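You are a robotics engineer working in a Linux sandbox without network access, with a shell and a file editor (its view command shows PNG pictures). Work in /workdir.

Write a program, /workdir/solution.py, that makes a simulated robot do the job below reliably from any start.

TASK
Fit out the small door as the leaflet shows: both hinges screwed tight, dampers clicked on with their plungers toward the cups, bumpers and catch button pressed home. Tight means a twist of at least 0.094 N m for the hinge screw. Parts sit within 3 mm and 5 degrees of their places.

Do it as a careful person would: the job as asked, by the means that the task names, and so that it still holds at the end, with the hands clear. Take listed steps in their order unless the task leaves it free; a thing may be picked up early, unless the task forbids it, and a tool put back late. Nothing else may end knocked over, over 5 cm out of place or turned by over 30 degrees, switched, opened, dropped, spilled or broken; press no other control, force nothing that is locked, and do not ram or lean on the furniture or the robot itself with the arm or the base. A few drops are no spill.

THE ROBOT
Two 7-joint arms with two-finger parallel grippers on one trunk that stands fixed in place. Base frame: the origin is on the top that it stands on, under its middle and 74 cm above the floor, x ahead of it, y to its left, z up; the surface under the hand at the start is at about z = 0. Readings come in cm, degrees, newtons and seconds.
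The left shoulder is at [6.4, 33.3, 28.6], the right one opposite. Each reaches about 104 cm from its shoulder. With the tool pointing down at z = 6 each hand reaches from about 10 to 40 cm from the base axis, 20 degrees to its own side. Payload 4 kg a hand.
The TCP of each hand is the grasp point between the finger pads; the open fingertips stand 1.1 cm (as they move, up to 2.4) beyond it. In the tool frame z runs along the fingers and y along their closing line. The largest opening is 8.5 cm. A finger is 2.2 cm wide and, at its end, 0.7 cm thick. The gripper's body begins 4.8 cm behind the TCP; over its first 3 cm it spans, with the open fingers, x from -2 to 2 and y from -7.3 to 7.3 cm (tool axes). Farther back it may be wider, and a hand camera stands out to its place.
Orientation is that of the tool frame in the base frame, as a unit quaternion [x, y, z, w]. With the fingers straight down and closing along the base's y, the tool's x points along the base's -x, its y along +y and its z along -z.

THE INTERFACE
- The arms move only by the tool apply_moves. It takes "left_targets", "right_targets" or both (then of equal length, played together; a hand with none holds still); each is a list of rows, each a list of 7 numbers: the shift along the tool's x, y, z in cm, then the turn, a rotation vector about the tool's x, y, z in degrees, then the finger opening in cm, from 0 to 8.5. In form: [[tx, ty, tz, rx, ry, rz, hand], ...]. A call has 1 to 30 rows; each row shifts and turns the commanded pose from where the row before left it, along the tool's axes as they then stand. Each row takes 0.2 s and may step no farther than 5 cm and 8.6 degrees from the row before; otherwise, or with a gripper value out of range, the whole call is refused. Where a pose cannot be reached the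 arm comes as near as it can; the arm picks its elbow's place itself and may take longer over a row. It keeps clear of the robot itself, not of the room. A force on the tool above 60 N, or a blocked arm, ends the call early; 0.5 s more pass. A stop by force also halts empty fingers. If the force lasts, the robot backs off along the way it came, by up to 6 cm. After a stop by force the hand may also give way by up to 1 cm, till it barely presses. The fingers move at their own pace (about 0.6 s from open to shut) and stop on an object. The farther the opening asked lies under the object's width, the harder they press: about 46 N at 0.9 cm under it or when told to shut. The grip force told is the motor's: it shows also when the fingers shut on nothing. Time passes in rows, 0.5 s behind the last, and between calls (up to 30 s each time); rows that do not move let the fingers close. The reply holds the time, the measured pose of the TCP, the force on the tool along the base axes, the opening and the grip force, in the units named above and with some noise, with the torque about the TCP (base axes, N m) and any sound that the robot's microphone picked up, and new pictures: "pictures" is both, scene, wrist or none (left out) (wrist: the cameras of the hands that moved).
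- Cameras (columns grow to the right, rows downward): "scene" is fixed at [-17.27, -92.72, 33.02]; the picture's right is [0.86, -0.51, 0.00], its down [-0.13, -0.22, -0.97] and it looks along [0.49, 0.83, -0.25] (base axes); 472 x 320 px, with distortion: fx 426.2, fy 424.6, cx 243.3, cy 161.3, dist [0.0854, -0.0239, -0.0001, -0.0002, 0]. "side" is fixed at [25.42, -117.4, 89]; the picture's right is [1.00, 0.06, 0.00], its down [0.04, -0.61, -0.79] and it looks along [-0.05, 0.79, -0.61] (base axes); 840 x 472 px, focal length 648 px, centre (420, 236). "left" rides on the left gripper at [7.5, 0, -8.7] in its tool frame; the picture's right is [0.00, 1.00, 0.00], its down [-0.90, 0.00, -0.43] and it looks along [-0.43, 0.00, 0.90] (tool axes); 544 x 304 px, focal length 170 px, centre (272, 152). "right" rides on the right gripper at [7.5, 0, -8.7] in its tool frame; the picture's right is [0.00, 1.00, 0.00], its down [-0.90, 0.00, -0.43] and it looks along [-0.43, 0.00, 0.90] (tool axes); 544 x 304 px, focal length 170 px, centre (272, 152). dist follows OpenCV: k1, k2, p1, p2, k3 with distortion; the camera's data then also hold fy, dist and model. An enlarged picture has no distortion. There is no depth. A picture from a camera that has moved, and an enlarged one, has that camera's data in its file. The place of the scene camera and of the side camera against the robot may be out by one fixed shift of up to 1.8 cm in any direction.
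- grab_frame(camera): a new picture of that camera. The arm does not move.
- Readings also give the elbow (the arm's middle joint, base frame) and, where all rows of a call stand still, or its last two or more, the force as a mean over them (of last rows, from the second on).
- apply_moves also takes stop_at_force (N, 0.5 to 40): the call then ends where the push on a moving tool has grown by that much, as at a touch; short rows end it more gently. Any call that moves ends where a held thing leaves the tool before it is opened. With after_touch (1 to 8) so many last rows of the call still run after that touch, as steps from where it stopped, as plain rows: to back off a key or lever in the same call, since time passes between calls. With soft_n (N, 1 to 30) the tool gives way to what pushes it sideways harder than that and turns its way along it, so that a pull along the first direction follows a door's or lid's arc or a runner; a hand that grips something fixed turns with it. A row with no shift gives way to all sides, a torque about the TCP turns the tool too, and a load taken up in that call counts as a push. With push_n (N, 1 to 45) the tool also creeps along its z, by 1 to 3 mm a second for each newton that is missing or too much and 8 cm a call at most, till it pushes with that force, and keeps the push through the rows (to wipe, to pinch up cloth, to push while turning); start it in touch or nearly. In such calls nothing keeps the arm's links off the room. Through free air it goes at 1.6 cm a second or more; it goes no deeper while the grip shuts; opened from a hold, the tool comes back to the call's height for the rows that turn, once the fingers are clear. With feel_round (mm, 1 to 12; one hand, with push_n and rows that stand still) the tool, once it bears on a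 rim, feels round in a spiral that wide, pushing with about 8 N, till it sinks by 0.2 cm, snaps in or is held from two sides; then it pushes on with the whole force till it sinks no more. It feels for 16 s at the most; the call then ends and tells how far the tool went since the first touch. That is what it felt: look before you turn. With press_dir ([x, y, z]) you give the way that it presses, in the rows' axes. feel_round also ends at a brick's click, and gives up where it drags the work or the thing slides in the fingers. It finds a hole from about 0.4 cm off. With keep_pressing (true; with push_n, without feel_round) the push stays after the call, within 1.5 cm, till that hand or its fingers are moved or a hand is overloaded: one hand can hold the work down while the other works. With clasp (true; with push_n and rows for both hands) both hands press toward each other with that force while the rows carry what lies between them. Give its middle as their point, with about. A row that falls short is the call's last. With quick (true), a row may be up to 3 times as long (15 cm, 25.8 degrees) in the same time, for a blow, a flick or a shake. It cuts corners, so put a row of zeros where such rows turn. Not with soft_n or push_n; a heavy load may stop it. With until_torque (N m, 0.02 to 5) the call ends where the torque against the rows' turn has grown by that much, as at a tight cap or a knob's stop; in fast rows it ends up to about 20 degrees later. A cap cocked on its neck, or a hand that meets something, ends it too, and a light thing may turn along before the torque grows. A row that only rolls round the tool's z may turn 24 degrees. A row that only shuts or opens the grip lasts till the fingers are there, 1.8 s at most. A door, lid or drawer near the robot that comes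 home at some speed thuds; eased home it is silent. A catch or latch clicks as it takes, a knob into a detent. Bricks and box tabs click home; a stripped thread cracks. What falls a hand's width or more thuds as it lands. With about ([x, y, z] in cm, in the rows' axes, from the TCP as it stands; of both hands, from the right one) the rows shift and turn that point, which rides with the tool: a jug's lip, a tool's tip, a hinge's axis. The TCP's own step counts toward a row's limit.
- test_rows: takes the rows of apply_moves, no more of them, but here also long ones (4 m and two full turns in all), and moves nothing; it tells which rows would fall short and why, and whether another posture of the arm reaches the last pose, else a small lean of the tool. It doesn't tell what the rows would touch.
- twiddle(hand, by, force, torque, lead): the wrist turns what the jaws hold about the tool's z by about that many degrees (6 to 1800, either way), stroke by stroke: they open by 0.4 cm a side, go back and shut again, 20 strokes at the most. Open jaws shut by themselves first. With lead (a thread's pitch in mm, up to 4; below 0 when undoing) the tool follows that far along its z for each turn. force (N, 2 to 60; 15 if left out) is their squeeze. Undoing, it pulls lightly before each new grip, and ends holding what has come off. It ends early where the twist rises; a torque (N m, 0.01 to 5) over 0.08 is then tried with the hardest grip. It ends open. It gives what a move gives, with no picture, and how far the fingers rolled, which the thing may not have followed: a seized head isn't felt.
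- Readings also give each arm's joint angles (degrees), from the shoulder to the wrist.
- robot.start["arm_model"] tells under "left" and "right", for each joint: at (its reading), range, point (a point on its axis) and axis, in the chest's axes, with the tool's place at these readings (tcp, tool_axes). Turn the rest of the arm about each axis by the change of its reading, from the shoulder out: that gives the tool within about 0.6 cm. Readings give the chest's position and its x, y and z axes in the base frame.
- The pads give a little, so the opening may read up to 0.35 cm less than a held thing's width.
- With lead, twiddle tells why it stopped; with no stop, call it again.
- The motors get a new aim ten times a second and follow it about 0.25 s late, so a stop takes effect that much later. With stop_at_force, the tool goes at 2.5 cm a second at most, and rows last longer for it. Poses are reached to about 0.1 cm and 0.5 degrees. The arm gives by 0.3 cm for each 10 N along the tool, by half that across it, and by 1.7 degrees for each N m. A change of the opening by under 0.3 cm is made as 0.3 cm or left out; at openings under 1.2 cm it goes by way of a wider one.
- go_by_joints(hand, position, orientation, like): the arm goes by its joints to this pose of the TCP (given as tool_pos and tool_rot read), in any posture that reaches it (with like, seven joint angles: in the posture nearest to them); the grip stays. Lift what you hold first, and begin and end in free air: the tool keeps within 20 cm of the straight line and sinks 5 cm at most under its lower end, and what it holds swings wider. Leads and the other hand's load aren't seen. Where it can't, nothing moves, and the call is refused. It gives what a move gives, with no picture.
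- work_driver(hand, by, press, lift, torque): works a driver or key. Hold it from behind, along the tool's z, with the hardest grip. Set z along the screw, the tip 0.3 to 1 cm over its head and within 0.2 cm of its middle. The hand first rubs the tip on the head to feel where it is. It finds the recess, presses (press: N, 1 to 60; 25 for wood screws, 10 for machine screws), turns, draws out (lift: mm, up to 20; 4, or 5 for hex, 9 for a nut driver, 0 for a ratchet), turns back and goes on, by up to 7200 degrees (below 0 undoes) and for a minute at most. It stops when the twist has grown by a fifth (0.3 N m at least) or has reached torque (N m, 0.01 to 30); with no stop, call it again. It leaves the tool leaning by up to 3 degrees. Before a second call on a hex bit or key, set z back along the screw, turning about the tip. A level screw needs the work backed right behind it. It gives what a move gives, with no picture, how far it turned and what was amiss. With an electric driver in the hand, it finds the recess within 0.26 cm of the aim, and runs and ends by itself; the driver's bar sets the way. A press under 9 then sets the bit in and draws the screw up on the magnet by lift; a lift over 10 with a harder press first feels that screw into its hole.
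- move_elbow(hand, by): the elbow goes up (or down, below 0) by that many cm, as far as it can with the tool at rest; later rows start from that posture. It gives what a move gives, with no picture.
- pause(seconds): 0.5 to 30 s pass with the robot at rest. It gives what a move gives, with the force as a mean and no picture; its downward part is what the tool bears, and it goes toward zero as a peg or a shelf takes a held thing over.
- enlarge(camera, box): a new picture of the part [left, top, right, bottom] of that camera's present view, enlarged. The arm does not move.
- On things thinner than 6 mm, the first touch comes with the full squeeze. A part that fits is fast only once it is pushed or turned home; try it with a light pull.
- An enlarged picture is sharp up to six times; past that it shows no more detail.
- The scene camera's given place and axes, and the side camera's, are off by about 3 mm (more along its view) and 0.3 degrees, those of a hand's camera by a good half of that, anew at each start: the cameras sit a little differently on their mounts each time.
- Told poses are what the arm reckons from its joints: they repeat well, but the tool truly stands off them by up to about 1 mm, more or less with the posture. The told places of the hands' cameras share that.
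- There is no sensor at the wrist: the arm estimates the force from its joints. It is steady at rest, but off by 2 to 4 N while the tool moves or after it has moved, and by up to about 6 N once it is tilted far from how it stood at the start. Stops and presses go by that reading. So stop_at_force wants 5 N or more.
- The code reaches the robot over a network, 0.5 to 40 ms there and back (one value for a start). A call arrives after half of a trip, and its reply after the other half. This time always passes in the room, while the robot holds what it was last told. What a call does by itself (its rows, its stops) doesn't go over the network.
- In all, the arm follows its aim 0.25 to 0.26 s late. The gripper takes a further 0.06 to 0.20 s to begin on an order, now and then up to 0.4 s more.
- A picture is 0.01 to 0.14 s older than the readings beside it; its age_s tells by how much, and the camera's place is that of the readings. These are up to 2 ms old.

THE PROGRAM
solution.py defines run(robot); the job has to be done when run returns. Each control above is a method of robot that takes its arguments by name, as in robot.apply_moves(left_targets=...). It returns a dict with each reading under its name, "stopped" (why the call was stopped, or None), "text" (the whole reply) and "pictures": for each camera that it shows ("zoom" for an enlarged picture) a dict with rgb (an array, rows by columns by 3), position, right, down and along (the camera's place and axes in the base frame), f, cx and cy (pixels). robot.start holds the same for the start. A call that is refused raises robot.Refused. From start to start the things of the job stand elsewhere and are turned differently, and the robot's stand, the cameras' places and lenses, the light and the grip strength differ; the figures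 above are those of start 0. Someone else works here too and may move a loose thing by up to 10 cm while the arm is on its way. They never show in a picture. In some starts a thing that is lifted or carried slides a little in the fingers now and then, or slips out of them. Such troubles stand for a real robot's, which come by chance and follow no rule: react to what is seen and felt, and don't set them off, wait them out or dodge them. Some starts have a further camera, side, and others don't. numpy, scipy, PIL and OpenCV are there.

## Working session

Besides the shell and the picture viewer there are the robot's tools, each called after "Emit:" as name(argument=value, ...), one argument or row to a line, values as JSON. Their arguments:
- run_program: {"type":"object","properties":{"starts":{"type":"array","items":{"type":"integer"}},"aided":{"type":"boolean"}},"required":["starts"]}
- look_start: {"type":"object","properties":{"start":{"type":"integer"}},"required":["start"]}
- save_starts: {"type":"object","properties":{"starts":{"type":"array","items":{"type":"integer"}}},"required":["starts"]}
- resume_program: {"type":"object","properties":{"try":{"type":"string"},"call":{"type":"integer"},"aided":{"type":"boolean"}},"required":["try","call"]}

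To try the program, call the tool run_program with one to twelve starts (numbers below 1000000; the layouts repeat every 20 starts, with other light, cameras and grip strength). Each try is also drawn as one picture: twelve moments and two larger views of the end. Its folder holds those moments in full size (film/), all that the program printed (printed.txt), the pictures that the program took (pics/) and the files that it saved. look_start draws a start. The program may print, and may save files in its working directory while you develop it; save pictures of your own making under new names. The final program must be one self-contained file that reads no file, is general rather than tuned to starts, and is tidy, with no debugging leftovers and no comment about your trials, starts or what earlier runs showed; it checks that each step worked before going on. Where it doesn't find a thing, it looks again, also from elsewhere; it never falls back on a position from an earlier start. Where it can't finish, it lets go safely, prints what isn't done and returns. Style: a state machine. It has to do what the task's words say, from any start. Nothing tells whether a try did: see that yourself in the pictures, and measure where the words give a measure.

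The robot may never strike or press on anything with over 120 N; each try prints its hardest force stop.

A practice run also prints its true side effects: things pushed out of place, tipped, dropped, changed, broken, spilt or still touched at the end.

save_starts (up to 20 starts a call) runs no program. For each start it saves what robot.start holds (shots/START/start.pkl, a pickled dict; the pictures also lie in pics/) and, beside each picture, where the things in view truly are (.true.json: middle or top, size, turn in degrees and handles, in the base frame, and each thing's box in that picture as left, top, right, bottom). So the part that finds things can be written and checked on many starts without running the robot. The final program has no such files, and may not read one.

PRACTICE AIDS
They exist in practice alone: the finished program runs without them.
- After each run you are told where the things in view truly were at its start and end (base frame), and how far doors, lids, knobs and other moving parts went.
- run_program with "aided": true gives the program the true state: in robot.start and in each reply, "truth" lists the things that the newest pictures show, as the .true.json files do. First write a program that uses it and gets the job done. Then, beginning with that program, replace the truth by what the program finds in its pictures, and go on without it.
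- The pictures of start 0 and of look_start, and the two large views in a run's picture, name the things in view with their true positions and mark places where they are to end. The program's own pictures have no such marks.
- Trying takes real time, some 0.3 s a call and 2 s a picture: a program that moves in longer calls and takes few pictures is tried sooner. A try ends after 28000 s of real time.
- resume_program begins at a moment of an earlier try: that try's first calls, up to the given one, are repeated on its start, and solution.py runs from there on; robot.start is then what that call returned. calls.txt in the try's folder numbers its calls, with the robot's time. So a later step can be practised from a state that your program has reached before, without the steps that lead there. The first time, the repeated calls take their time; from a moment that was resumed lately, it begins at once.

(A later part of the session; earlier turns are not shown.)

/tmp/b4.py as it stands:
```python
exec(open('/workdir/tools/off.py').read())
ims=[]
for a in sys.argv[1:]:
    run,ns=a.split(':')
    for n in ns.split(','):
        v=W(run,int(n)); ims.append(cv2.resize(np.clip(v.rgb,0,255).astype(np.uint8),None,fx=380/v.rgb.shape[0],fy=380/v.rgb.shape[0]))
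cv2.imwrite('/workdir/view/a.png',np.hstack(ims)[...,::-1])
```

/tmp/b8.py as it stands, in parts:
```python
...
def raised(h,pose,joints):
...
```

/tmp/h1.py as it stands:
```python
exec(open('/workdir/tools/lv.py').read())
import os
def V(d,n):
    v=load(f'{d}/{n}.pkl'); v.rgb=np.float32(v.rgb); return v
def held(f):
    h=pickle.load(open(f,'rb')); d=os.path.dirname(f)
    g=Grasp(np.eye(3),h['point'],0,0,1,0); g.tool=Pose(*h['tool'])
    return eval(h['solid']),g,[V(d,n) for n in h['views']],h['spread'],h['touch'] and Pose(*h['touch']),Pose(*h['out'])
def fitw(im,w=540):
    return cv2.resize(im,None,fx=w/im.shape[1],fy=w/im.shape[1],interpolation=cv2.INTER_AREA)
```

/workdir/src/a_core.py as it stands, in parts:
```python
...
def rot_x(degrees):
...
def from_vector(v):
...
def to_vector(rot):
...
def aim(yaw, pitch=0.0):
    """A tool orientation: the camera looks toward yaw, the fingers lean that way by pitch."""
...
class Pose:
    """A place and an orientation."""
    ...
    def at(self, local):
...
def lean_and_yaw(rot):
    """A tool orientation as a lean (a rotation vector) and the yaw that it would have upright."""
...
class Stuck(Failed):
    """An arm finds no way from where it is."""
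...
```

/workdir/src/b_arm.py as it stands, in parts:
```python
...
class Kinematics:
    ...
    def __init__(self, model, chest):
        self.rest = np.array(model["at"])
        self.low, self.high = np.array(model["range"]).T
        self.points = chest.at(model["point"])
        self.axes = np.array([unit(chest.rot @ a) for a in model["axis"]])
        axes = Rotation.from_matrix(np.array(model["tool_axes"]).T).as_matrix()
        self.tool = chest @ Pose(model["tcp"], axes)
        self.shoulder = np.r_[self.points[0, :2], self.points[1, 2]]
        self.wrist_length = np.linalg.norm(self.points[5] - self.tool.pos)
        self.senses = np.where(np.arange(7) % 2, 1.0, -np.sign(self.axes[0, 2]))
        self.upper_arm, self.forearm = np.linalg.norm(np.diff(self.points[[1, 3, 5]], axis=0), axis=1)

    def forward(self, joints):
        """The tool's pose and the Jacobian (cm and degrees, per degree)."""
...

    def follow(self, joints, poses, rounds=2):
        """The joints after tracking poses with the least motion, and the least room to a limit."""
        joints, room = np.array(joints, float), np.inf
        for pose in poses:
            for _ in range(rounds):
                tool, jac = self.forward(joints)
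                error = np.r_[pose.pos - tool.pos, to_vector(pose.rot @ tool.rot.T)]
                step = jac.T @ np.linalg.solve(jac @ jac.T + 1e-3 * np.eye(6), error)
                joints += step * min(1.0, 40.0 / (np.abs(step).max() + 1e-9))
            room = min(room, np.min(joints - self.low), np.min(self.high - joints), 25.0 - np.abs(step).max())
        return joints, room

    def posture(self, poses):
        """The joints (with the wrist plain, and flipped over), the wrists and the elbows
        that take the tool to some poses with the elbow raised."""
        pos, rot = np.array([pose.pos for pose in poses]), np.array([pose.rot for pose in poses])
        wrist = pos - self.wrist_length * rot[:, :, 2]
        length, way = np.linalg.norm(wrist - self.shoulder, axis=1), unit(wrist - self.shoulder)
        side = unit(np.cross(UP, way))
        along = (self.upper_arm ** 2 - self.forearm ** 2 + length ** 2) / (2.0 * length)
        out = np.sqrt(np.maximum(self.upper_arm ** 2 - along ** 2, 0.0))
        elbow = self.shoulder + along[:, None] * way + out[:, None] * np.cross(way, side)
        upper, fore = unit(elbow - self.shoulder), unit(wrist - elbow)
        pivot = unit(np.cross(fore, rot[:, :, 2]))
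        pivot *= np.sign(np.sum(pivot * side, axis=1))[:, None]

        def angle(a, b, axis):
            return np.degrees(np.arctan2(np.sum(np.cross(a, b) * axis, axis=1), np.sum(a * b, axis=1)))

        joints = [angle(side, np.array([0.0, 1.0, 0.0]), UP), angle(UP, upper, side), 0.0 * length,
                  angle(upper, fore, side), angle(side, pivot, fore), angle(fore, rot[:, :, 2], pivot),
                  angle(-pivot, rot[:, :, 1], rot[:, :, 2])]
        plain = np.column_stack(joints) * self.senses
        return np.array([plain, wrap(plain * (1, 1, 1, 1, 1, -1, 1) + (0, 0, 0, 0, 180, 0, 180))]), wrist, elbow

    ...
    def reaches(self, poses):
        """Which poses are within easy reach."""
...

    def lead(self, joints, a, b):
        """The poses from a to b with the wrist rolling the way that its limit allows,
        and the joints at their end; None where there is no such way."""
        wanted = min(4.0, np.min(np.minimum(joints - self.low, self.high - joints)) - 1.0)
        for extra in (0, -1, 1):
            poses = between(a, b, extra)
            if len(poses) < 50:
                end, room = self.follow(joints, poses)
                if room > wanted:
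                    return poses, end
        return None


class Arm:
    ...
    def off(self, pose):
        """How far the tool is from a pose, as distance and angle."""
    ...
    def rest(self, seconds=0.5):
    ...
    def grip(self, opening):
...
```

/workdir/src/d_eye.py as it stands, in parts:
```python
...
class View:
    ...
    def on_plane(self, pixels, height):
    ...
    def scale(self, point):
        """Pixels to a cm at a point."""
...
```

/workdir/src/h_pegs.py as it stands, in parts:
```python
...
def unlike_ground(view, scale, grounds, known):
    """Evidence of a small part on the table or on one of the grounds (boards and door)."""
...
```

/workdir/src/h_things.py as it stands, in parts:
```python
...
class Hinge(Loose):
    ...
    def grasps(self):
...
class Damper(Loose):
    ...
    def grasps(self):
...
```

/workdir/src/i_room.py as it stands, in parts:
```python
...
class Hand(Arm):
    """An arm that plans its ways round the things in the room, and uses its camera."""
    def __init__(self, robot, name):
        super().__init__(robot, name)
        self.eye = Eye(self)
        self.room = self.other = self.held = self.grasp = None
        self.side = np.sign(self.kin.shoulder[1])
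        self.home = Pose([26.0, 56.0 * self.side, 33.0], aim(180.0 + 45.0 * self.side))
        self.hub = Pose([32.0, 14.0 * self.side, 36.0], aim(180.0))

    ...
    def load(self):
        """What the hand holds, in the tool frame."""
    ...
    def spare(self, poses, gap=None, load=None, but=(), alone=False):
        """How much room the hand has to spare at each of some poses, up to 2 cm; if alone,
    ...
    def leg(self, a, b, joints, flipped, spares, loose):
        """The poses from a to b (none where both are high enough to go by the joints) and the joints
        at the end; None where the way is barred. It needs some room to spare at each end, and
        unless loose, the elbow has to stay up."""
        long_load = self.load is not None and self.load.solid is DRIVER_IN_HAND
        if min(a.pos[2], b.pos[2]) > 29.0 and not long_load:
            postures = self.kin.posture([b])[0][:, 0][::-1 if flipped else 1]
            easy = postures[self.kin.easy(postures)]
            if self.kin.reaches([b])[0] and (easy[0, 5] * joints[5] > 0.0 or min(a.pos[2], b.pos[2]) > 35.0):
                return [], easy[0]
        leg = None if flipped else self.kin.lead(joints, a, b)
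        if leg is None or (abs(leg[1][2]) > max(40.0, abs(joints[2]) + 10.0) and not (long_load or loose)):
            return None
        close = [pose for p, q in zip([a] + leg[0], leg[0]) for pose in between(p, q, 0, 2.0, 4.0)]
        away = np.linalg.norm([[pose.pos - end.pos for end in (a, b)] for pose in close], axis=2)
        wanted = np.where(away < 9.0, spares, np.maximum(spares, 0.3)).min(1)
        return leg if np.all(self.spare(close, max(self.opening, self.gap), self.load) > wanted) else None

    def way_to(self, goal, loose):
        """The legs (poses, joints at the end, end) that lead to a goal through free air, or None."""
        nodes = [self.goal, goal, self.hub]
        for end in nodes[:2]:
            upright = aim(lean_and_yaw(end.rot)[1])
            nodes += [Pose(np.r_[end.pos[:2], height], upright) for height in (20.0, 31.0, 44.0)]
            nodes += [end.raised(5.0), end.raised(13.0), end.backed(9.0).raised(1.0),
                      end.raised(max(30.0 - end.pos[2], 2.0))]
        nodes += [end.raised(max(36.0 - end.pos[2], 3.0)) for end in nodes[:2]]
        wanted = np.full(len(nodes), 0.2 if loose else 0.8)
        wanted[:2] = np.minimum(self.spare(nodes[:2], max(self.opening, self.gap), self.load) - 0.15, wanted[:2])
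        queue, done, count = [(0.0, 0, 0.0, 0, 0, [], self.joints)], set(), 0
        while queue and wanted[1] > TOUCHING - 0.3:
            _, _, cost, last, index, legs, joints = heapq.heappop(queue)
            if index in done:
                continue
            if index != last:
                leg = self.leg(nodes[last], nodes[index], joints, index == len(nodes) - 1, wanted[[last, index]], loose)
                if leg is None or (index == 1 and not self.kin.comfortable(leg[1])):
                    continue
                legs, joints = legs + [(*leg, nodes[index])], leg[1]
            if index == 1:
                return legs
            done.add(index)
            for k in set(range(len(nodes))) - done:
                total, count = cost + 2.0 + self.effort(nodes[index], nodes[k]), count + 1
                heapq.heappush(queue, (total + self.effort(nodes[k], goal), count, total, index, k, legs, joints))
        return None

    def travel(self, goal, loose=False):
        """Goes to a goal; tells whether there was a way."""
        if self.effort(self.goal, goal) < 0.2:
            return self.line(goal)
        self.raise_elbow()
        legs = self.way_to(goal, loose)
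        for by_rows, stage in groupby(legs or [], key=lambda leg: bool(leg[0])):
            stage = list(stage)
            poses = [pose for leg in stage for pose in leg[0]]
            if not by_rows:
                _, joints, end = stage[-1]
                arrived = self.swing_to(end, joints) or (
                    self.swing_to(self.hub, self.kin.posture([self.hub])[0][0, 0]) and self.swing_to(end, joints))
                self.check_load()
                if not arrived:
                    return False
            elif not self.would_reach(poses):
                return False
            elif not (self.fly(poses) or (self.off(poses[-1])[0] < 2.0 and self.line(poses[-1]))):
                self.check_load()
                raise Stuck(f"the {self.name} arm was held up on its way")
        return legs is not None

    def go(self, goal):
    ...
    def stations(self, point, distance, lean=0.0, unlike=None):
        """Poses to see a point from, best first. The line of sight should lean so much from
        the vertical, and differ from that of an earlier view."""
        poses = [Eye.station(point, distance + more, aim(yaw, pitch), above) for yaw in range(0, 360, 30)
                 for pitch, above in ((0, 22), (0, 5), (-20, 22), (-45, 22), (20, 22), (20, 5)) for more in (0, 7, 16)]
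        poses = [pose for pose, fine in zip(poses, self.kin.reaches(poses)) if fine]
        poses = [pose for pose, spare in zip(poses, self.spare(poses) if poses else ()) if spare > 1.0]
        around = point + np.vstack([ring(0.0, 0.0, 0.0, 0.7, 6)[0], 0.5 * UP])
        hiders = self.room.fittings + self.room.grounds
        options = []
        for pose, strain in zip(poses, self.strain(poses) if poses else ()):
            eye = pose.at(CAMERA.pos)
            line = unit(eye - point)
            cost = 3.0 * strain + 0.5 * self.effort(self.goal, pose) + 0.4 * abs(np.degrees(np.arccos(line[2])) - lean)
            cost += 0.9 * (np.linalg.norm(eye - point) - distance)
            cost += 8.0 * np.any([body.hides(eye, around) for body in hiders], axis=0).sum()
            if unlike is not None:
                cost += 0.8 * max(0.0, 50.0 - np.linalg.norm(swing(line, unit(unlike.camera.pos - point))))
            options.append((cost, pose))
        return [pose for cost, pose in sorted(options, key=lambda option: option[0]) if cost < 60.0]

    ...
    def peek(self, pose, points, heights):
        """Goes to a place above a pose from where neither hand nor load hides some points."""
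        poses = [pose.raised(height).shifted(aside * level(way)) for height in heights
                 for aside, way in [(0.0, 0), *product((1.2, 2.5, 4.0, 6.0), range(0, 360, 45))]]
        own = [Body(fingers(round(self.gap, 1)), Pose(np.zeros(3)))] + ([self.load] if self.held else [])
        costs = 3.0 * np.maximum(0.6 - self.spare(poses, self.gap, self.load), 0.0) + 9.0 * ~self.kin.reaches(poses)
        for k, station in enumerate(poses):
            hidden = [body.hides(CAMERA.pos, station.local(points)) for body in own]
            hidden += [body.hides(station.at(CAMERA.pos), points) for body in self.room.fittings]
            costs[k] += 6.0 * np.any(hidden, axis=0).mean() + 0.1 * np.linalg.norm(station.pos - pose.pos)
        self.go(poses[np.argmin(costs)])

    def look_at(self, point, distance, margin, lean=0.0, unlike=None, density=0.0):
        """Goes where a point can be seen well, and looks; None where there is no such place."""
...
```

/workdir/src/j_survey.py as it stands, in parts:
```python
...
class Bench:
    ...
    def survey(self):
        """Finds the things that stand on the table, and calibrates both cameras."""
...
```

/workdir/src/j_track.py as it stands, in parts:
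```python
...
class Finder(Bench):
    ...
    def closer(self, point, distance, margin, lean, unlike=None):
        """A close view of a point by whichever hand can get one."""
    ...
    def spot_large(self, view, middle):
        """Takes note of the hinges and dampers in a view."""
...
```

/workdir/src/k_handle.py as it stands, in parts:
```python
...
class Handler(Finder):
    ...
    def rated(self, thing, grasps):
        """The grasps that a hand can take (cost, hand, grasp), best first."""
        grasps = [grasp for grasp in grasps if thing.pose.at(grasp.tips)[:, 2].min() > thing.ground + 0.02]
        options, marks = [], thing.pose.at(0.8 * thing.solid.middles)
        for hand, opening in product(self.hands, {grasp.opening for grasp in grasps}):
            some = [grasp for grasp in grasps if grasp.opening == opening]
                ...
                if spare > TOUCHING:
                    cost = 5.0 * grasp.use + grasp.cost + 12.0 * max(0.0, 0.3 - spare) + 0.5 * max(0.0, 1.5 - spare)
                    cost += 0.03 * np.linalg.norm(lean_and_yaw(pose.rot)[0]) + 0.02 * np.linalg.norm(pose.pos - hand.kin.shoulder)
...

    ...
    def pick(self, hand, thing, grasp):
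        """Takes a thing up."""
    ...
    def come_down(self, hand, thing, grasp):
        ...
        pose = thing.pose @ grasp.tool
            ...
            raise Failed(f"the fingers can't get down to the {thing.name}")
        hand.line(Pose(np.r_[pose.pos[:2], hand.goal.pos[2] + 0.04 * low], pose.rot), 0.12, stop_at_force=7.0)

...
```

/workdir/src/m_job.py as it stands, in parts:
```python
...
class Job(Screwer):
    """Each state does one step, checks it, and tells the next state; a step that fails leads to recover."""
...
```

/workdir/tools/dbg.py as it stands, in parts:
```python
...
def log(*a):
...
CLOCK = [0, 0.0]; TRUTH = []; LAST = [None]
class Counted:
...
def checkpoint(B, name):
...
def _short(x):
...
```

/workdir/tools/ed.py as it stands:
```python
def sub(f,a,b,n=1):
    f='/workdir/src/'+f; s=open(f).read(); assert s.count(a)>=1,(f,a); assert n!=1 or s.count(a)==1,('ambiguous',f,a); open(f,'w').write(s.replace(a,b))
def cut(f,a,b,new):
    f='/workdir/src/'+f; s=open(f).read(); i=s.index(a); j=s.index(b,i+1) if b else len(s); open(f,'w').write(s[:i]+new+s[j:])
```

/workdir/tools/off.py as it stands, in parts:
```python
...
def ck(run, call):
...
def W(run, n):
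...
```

View /workdir/view/a.png

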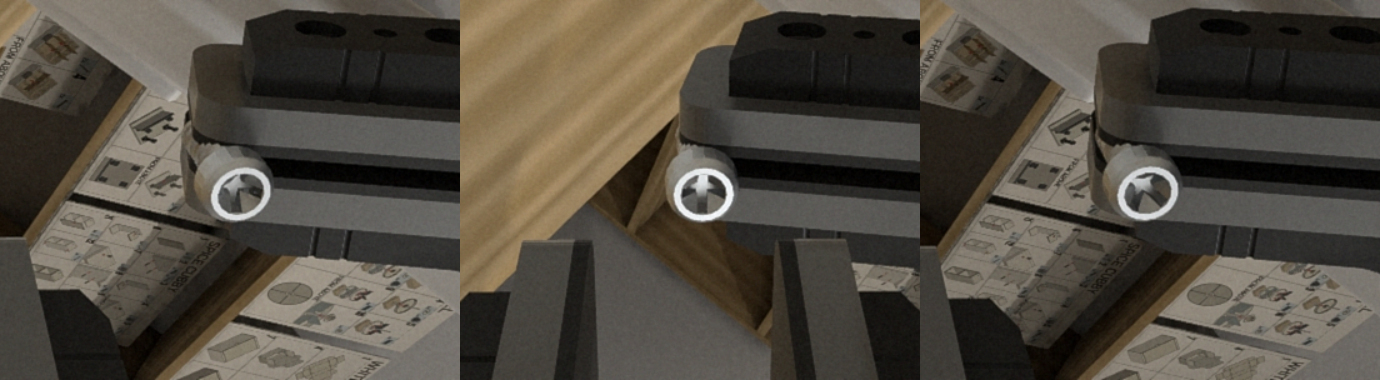

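```bash
cd /workdir; grep "identify\|STATE FIND\|STATE SEEK" runs/032_start16/log.txt | sed 's/ = identify//; s/ \.)//; s/  */ /g; s/ cpu.*//; s/ [0-9]*s\]/]/' | cut -c1-110 | head -30; W=220 tools/lg 032_start7 468 490;  W=220 tools/lg 032_start7 620 640
```

```text
[61] STATE FIND hinge 1
[115] STATE FIND hinge 2
[182] STATE FIND screw 1
[198] ((v0194 v0198) [ 16.3 -38.72 0. ] -> screw80@[ 16.44 -38.34 0.5 ]y-106.9t80.0
[206] ((v0202 v0206) [ 20.41 -37.26 0. ] -> screw80@[ 20.6 -37.87 0.5 ]y107.0t80.0
[214] ((v0210 v0214) [ 28.78 -27.44 2.2 ] -> bumper0@[ 28.79 -27.47 2.68]y-0.0t0.0
[222] ((v0218 v0222) [ 18.39 -23.21 0. ] -> catch button180@[ 16.98 -20.56 0.35]y-179.9t0.0
[230] ((v0226 v0230) [ 28.75 -22.43 2.2 ] -> bumper0@[ 28.76 -22.4 2.68]y-0.0t0.0
[239] ((v0235 v0239) [ 16.96 -20.53 0. ] -> catch button180@[ 16.91 -20.51 0.35]y-179.9t0.0
[286] ((v0282 v0286) [37.39 1.05 1.9 ] -> screw80@[37.56 1. 2.4 ]y-48.0t80.0
[409] ((v0404 v0409) [32.28 1.12 1.9 ] -> screw80@[32.29 1.06 2.4 ]y100.9t80.0
[481] STATE FIND screw 3
[494] ((v0490 v0494) [ 18.4 -23.19 0. ] -> catch button180@[ 16.91 -20.52 0.35]y-180.0t0.0
[502] ((v0498 v0502) [ 16.95 -20.55 0. ] -> catch button180@[ 16.96 -20.58 0.35]y180.0t0.0
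[521] ((v0514 v0521) [ 18.55 -40.93 0. ] -> screw80@[ 18.48 -41.02 0.5 ]y2.1t80.0
[557] ((v0553 v0557) [32.23 1.14 1.9 ] -> screw80@[32.23 1.09 2.4 ]y2.1t80.0
[631] STATE FIND screw 4
[644] ((v0640 v0644) [ 18.48 -23.17 0. ] -> catch button180@[ 16.97 -20.5 0.35]y180.0t0.0
[652] ((v0648 v0652) [ 16.99 -20.51 0. ] -> catch button180@[ 16.96 -20.57 0.35]y-179.9t0.0
[663] ((v0656 v0663) [ 28.43 -19.78 2.2 ] -> bumper0@[ 28.76 -22.43 2.68]y0.0t0.0
[674] ((v0670 v0674) [ 24.42 -13.68 1.9 ] -> None
[697] ((v0693 v0697) [24.02 -9.91 1.9 ] -> None
[705] ((v0701 v0705) [17.72 -5.63 0. ] -> None
[718] ((v0714 v0718) [ 18.54 -23.11 0. ] -> catch button180@[ 16.97 -20.56 0.35]y-180.0t0.0
[731] ((v0727 v0731) [ 16.98 -20.5 0. ] -> catch button180@[ 16.95 -20.49 0.35]y180.0t0.0
[739] ((v0735 v0739) [ 44.1 -12.37 1.9 ] -> None
[747] ((v0743 v0747) [ 42.13 -11.49 1.9 ] -> None
[766] ((v0762 v0766) [ 23.88 -10. 1.9 ] -> None
[780] ((v0773 v0780) [23.89 -4.89 1.9 ] -> None
[796] ((v0792 v0796) [44.39 -9.57 1.9 ] -> None
[468 624s] = identify ((v0464 v0468) [36.5 1.38 1.9 ] .) -> bumper67@[36.49 0.62 2.59]y-84.3t67.0
[468 624s] STATE PICK screw 2
[468 624s] > pick (right screw80@[ 25.22 -38.02 0.5 ]y-26.4t80.0 Mw1.8c3.5) lean [-5. 12. 0.] yaw 59 spare [0.3]
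[476 640s] = refit (screw80@[ 25.22 -38.02 0.5 ]y-26.4t80.0 v0476 .) -> 1.05
[482 646s] feel right [ 25.71 -38.88 2.79] -> None | (2,6,-1;2) (1,-6,2;1) (-6,-1,0;1) (-10,-0,1;2)
[484 648s] grip right 0.4 [1.5 1.2 9.8]
[485 650s] TROUBLE the screw did not come between the fingers
[485 650s] STATE SEEK screw 2
[620 811s] = identify ((v0613 v0620) [ 28.81 -32.94 2.2 ] .) -> catch button0@[ 28.93 -32.51 2.65]y0.1t0.0
[620 811s] STATE PICK screw 2
[620 811s] > pick (right screw80@[ 25.81 -38.2 0.5 ]y-33.0t80.0 Mw1.7c3.2) lean [-0. 9. 0.] yaw 60 spare [0.33]
[628 836s] = refit (screw80@[ 25.81 -38.2 0.5 ]y-33.0t80.0 v0628 .) -> 0.98
[634 841s] feel right [ 26.38 -38.95 2.73] -> None | (-2,0,3;1) (-5,0,3;1) (1,-1,1;1) (-1,0,4;1)
[636 844s] stopped apply_moves stopped in row 1 (right hand): the force on the tool passed its limit at 60 N (the readings are from after the stop); the commanded pose is now the measured one
[636 844s] HELD right [ 26.61 -38.56 2.73] -> [ 26.61 -38.56 2.73] at [ 26.62 -38.51 3.07] [0.35 0.11] stopped in row 1 (right hand): the force on the tool passed its limit at 60 N (the readings are from after the stop);
[636 844s] grip right 0.4 [0.7 0.1 0.7]
[637 845s] TROUBLE the screw did not come between the fingers
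[637 845s] STATE SEEK screw 2
```

```bash
cd /workdir; for r in runs/02[3-9]_* runs/03*; do [ -f $r/log.txt ] || continue; awk -v r=$(basename $r) '/> pick/{if(p)print r,p,g,l; for(i=5;i<=NF;i++) if($i ~ /^[FPM]w/) p=$1" "$6$7" "$i" "$NF; g="";l=""} /grip (left|right)/{if(g=="")g=$5} /lifted gap/{l=$5} END{print r,p,g,l}' $r/log.txt; done | grep "Mw.*c[2-9]\|\[-0\|\[0.[01]" | sed 's/_start/:/' | tr '\n' ';' | cut -c1-2500; python3 /tmp/b4.py 032_start7:476,628
```

```text
026:3 [272 screw80@[18.22 Pw0.5c0.9) [0.14] 0.88 0.88;028:17 [538 screw80@[16.22 Mw0.9c2.3) [1.18] 0.96 0.96;028:3 [787 screw80@[20.85 Mw1.8c2.4) [0.54] 1.87 1.87;031:17 [745 screw80@[16.22 Mw0.9c2.6) [0.44] 0.0 ;031:2 [76 hinge@[45.9327.18 Mw1.5c0.3) [-0.06] 1.6 1.6;031:8 [301 screw80@[18.88 Mw0.9c2.9) [0.6]  ;031:8 [301 screw80@[18.88 Mw0.8c3.7) [0.27]  ;031:8 [302 screw80@[18.88 Mw0.9c3.0) [0.56]  ;032:16 [361 screw80@[20.6 Mw0.8c2.4) [0.51] 0.81 0.81;032:7 [71 hinge@[41.3725.88 Fw1.5c0.3) [-0.01] 1.58 1.58;032:7 [468 screw80@[25.22 Mw1.8c3.5) [0.3] 0.4 ;032:7 [620 screw80@[25.81 Mw1.7c3.2) [0.33] 0.4 ;032:9 [73 hinge@[45.4527.81 Fw1.5c0.3) [0.03] 1.6 1.6;032:9 [248 screw80@[17.47 Pw0.5c0.9) [-0.06]  ;032:9 [551 screw80@[30.47-3.85 Pw0.5c-0.1) [0.13] 0.4 0.36;032:9 [972 screw80@[24.2-1.64 Mw1.8c2.7) [0.3] 1.88 1.88;
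```

View /workdir/view/a.png

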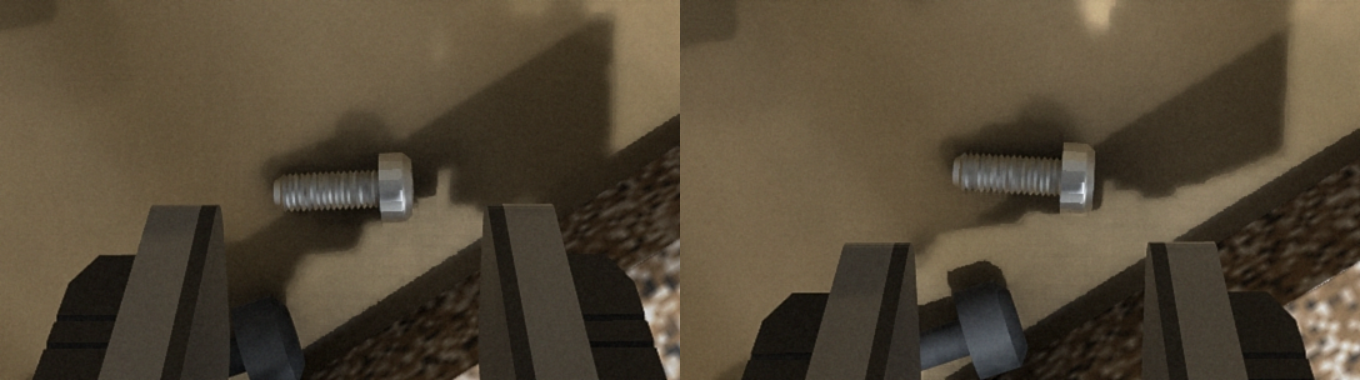

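```bash
cd /workdir; grep "refit (hinge\|refit (damper\|STATE SEEK" runs/031_start2/log.txt runs/031_start17/log.txt | cut -c6-150 | sed 's/log.txt//; s/  */ /g' | head -20; cat > /tmp/c2.py <<'E'
exec(open('/workdir/tools/off.py').read())
ims=[]
for a in sys.argv[1:]:
    run,ns=a.split(':')
    for n in ns.split(','):
        n=int(n); v=W(run,n); j=ck(run,n); room=j.room
        c=v.on_plane(np.array(v.rgb.shape[1::-1])/2,2.0); sc=v.scale(c)
        e=unlike_ground(v,sc,room.grounds,room.fittings)
        k=260/v.rgb.shape[0]
        a1=cv2.resize(np.clip(v.rgb,0,255).astype(np.uint8),None,fx=k,fy=k); a2=cv2.resize(np.dstack([np.uint8((e+1)*127)]*3),None,fx=k,fy=k)
        ims.append(np.vstack([a1,a2]))
cv2.imwrite('/workdir/view/a.png',np.hstack(ims)[...,::-1])
E
```

```text
031_start2/:[81 142s] = refit (hinge@[45.93 27.18 2.34]y-178.5t2.9 v0081 .) -> 0.74
031_start2/:[109 169s] = refit (hinge@[33.23 5.75 3.43]y-88.6t3.3 v0109 .) -> 0.36
031_start2/:[109 169s] STATE SEEK hinge 1 cpu 5
031_start2/:[147 214s] = refit (hinge@[45.75 35.59 2.41]y-178.4t3.3 v0147 .) -> 0.70
031_start2/:[159 226s] STATE SEEK hinge 1 cpu 15
031_start2/:[168 234s] STATE SEEK hinge 1 cpu 17
031_start2/:[177 243s] STATE SEEK hinge 1 cpu 19
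031_start2/:[186 255s] STATE SEEK hinge 1 cpu 21
031_start17/:[94 155s] = refit (hinge@[38.46 16.44 2.36]y169.6t3.1 v0094 .) -> 0.67
031_start17/:[156 209s] = refit (hinge@[39.99 24.76 2.41]y169.5t3.1 v0156 .) -> 0.72
031_start17/:[324 412s] STATE SEEK screw 1 cpu 25
031_start17/:[589 743s] STATE SEEK screw 3 cpu 53
031_start17/:[765 928s] STATE SEEK screw 4 cpu 64
031_start17/:[1078 1362s] = refit (damper@[24.67 18.97 4.7 ]y-11.6t0.0 v1078 .) -> 0.75
031_start17/:[1122 1409s] = refit (damper@[26.09 27.34 4.7 ]y-7.0t0.0 v1122 .) -> 0.72
```

```bash
cd /workdir; cat > /tmp/c3.py <<'E'
exec(open('/workdir/tools/off.py').read())
j=ck('032_start7',91); h=j.left
print(h.kin.high, h.joints, h.goal.pos, lean_and_yaw(h.goal.rot))
g=Pose([24.63,12.12,7.39], h.goal.rot)
print(h.spare([h.goal,g],h.gap,h.load), h.kin.lead(h.joints,h.goal,g), h.kin.posture([g])[0][:,0])
j=ck('032_start7',386); h=j.right
print(h.joints, h.goal.pos, lean_and_yaw(h.goal.rot))
g=Pose([37.4,0.72,5.79], from_vector([29.51,40.52,0])@aim(-36))
print(h.kin.posture([g])[0][:,0], h.spare([g],h.gap,h.load))
_leg=Hand.leg
def leg(s,a,b,joints,fl,sp,lo):
    r=_leg(s,a,b,joints,fl,sp,lo)
    if r is not None: print(a.pos,'->',b.pos,len(r[0]),r[1].round())
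    return r
Hand.leg=leg
print(h.way_to(g,False))
E
python3 /tmp/c3.py 2>&1 | cut -c1-200
```

```text
[175. 126. 175. 145. 175. 117. 175.] [ 20.4  22.1   4.8 139.8  23.9   5.9 -40.6] [37.77 25.85  7.64] (array([  0.43, -13.37,   0.  ]), -179.23005505338094)
[0.1 1.4] None [[  61.48   21.46    0.    142.59   50.98   15.43 -111.57]
 [  61.48   21.46    0.    142.59 -129.02  -15.43   68.43]]
[ -52.9   64.1   50.7  142.2  -59.1   77.4 -137.6] [ 20.6  -40.01   4.27] (array([ 40.48, -29.35,   0.  ]), -125.94030827023974)
[[ 21.3   57.91  -0.    85.7  -42.17  74.3  148.81]
 [ 21.3   57.91   0.    85.7  137.83 -74.3  -31.19]] [1.42]
[ 20.6  -40.01   4.27] -> [ 20.6  -40.01   9.27] 2 [ -50.   55.   57.  143.  -50.   80. -145.]
[ 20.6  -40.01   4.27] -> [ 16.56 -45.59  11.06] 3 [ -56.   53.   60.  132.  -42.   86. -149.]
[ 16.56 -45.59  11.06] -> [ 20.6  -40.01  17.27] 3 [ -41.   39.   69.  141.  -37.   87. -159.]
[ 16.56 -45.59  11.06] -> [ 20.6  -40.01  30.  ] 48 [-92.   4.  -4. 128. -28.  92. 153.]
[ 16.56 -45.59  11.06] -> [ 20.6  -40.01  36.  ] 48 [-80.  -2.   8. 120. -28. 104. 146.]
[ 20.6  -40.01  30.  ] -> [37.4   0.72 30.  ] 0 [ 21.  37.  -0.  76. -41.  97. 129.]
[37.4   0.72 30.  ] -> [37.4   0.72  5.79] 7 [ 21.  58.  -0.  86. -42.  74. 149.]
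[([<__main__.Pose object at 0x7f010049e8d0>, <__main__.Pose object at 0x7f010049eff0>, <__main__.Pose object at 0x7f010049ec90>], array([ -55.68,   53.2 ,   60.14,  132.34,  -42.26,   86.04, -148.8 ])
```

```bash
cd /workdir; cat > /tmp/ed1.py <<'E'
exec(open('/workdir/tools/ed.py').read())
cut('b_arm.py','    def follow(self','    def posture(','''    def follow(self, joints, poses):
        """The joints after tracking poses with the least motion, and the least room to a limit;
        that is negative where the tool is left behind."""
        joints, room = np.array(joints, float), np.inf
        for pose in poses:
            for _ in range(2):
                tool, jac = self.forward(joints)
                error = np.r_[pose.pos - tool.pos, to_vector(pose.rot @ tool.rot.T)]
                free = np.ones(7, bool)
                for _ in range(2):
                    step = (jac * free).T @ np.linalg.solve((jac * free) @ jac.T + 1e-3 * np.eye(6), error)
                    free &= (np.abs(joints + step) < self.high - 2.0) | (joints * step < 0.0)
                joints += free * step * min(1.0, 40.0 / (np.abs(step).max() + 1e-9))
            behind = np.linalg.norm(jac @ (free * step) - error) > 0.4
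            room = min(room, np.min(self.high - np.abs(joints)), 25.0 - np.abs(step).max(), -1.0 if behind else np.inf)
        return joints, room

''')
sub('b_arm.py','''        self.low, self.high = np.array(model["range"]).T
''','''        self.high = np.abs(model["range"]).min(1)
''')
sub('b_arm.py','def lead(self, joints, a, b):','def lead(self, joints, a, b, loose):')
sub('b_arm.py','wanted = min(4.0, np.min(np.minimum(joints - self.low, self.high - joints)) - 1.0)','wanted = 0.0 if loose else max(0.0, min(3.0, np.min(self.high - np.abs(joints)) - 1.0))')
sub('i_room.py','self.kin.lead(joints, a, b)','self.kin.lead(joints, a, b, loose)')
sub('i_room.py','''        nodes += [end.raised(max(36.0 - end.pos[2], 3.0)) for end in nodes[:2]]
''','''        nodes += self.trail * loose + [end.raised(max(36.0 - end.pos[2], 3.0)) for end in nodes[:2]]
''')
sub('i_room.py','''        legs = self.way_to(goal, loose)
''','''        legs = self.way_to(goal, loose)
        if legs:
            self.trail = (self.trail + [self.goal] + [end for _, _, end in legs[:-1]])[-5:]
''')
sub('i_room.py','''        self.room = self.other = self.held = self.grasp = None
''','''        self.room = self.other = self.held = self.grasp = None
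        self.trail = []       # the poses that it last came by
''')
sub('i_room.py','''        self.go(poses[np.argmin(costs)])
''','''        if not any(self.travel(poses[k], loose) for loose in (False, True) for k in np.argsort(costs)[:6]):
            raise Stuck(f"the {self.name} arm finds no place to look from")
''')
sub('i_room.py','''            cost += 0.9 * (np.linalg.norm(eye - point) - distance)
''','''            cost += 0.9 * (np.linalg.norm(eye - point) - distance) + 1.5 * max(0.0, 10.0 - pose.pos[0])
''')
sub('k_handle.py','hand.goal.pos[2] + 0.04 * low]','hand.goal.pos[2]]')
sub('k_handle.py','12.0 * max(0.0, 0.3 - spare)','16.0 * max(0.0, 0.3 - spare)')
E
python3 /tmp/ed1.py; python3 - <<'E'
import pickle
s=pickle.load(open('/workdir/shots/0/start.pkl','rb')); print(s['arm_model']['left']['range'], s['arm_model']['right']['range'])
E
cat > /tmp/c1.py <<'E'
exec(open('/workdir/tools/off.py').read())
j=ck('032_start4',228); h=j.right; h.trail=[]
for lo in (False,True):
    w=h.way_to(h.home,lo); print(w and [(len(a),b.round(),c.pos) for a,b,c in w])
E
python3 /tmp/c1.py; cat /tmp/b8.py | head -40
```

```text
[[-175.0, 175.0], [-126.0, 126.0], [-175.0, 175.0], [2.0, 145.0], [-175.0, 175.0], [-117.0, 117.0], [-175.0, 175.0]] [[-175.0, 175.0], [-126.0, 126.0], [-175.0, 175.0], [2.0, 145.0], [-175.0, 175.0], [-117.0, 117.0], [-175.0, 175.0]]
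None
[(7, array([ 89.,  33., -83., 114.,  31., 111., 173.]), array([  0.72, -14.97,  30.  ])), (0, array([-49.,  -0.,  -0., 103.,  -0.,  78.,   4.]), array([ 26., -56.,  33.]))]
exec(open('/workdir/tools/off.py').read())
import time
rng=np.random.default_rng(int(sys.argv[1])); bad=0; n=0; ng=0; T=0
def put(h,pose,joints):
    h.goal=pose; h.reply=dict(h.reply); h.reply[f'{h.name}_tool_pos']=pose.pos; h.reply[f'{h.name}_tool_rot']=Rotation.from_matrix(pose.rot).as_quat(); h.reply[f'{h.name}_joint angles']=joints
    h.reply[f'{h.name}_elbow']=h.kin.posture([pose])[2][0]
def raised(h,pose,joints):
    P=h.kin.posture([pose])[0][:,0]; k=int(P[0,5]*joints[5]<0); q=P[k].copy()
    return q if np.all(q>h.kin.low) and np.all(q<h.kin.high) and np.abs(q-joints).max()<90 and abs(joints[2])>25 else joints
for run in ('031_start8','031_start13','031_start17','031_start2'):
    j=restore(None,sorted(glob.glob(R(run)+"/ck_*.pkl"))[0]); j.things['driver']=Driver(j.things['driver'].pose)
    for h in j.hands: put(h,h.home,h.kin.posture([h.home])[0][0,0]); h.opening=2.0; h.reply[f'{h.name}_finger_gap']=2.0
    for k in range(22):
        h=j.hands[k%2]
        while True:
            p=Pose([rng.uniform(10,46),-h.side*rng.uniform(-50,30),rng.uniform(4,12)],aim(rng.uniform(0,360),rng.choice([0,0,20,-20,40,-40,50,-50])))
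            if h.kin.reaches([p])[0] and h.spare([p])[0]>0.5: break
        t=time.process_time(); legs=h.way_to(p); n+=1
        if legs is None: ng+=1; print('no way to',h.name,p.pos,lean_and_yaw(p.rot)[0].round(),round(lean_and_yaw(p.rot)[1]),h.kin.posture([p])[0][:,0].round().tolist(), h.strain([p]).round(1)); continue
        put(h,p,raised(h,p,legs[-1][1]))
        if h.way_to(h.home) is None and h.way_to(h.home,True) is None: bad+=1; print('STUCK',h.name,p.pos,lean_and_yaw(p.rot)[0].round(),round(lean_and_yaw(p.rot)[1]),h.joints.round())
        T+=time.process_time()-t
        put(h,h.home,h.kin.posture([h.home])[0][0,0])
print(n,'no way',ng,'stuck',bad,'time',T/n)
```

```bash
cd /workdir; sed -i 's/self.high = np.abs(model\["range"\]).min(1)/self.high = np.max(model["range"], axis=1)/' src/b_arm.py; python3 /tmp/c1.py; sed -i 's/np.all(q>h.kin.low) and np.all(q<h.kin.high)/np.all(abs(q)<h.kin.high)/; s/h.way_to(p)/h.way_to(p,False)/; s/h.way_to(h.home) is/h.way_to(h.home,False) is/; s/h.opening=2.0;/h.opening=2.0; h.trail=[];/' /tmp/b8.py; python3 /tmp/b8.py 5
```

```text
None
[(7, array([ 89.,  33., -83., 114.,  31., 111., 173.]), array([  0.72, -14.97,  30.  ])), (0, array([-49.,  -0.,  -0., 103.,  -0.,  78.,   4.]), array([ 26., -56.,  33.]))]
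88 no way 0 stuck 0 time 0.30664701344318196
```

```bash
cd /workdir; cat > tools/e17.py <<'E'
def run(robot):
    job = Job(Counted(robot)); job.survey(); room = job.room
    rng = np.random.default_rng(int(abs(job.things['door'].pose.pos[0]) * 1000))
    board, door = job.things['hinge board'].pose, job.things['door'].pose
    for dy in (-4, 4):
        p = board.pos + (0, dy, 0); v = job.left.look_at(p, 35.0, 17.0, density=16.0); log('SWEEP', v.name, p); job.spot_large(v, p)
    job.robot.grab_frame(camera='left')
    true = [t for t in TRUTH if 'size' in t and ('close hinge' in t['name'] or 'damper' in t['name'])]
    room.loose[:] = [t for t in room.loose if any(t.name in u['name'] and np.linalg.norm((t.pose.at(t.solid.middles[0]) - u['centre'])[:2]) < 2.5 for u in true)]
    log(_short(list(room.loose)[:2]), len(room.loose))
    spots = [door.at((-7, 2, 0)), door.at((7, 1, 0)), np.r_[board.pos[:2] + (-13, -3), 0], board.at((0, 0, 0))]
    order = rng.permutation(3).tolist() + [3]
    things = [room.loose[k] for k in rng.permutation(len(room.loose))]
    checkpoint(job, f'{CLOCK[0]:04d}')
    for thing, k in zip(things, order):
        try:
            _, hand, grasp = [w for w in job.rated(thing, thing.grasps()) if w[1] is job.left][0]
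            job.pick(hand, thing, grasp); spot = spots[k]
            for _ in range(30):
                pose = Pose(spot + (0, 0, rng.uniform(7, 14)), aim(rng.uniform(0, 360), rng.uniform(-40, 40)) @ rot_x(rng.uniform(-30, 30)))
                if hand.kin.reaches([pose])[0] and hand.spare([pose], 4.0, hand.load)[0] > 1 and hand.travel(pose): break
            hand.grip(5.0); hand.held = hand.grasp = None; hand.rest(2.0)
            v = hand.look_at(spot, 35.0, 17.0, density=16.0); job.robot.grab_frame(camera='left')
            t = min((t for t in TRUTH if 'size' in t and thing.name in t['name'] and 'screw' not in t['name'] and 'board' not in t['name']), key=lambda t: np.linalg.norm(np.array(t['centre']) - spot))
            c = np.array(t['centre'])
            a = job.closer(c, 24.0, 6.0, 10.0); b = job.closer(c, 24.0, 6.0, 45.0, a)
            log('DROP', thing.name, spot, v.name, a.name, b.name, c, t['yaw'], t['tilt'])
            checkpoint(job, f'{CLOCK[0]:04d}')
        except Exception as e:
            log('ERR', repr(e)); job.left.held = None
E
tools/mk tools/e17.py
```

```text
(no output)
```

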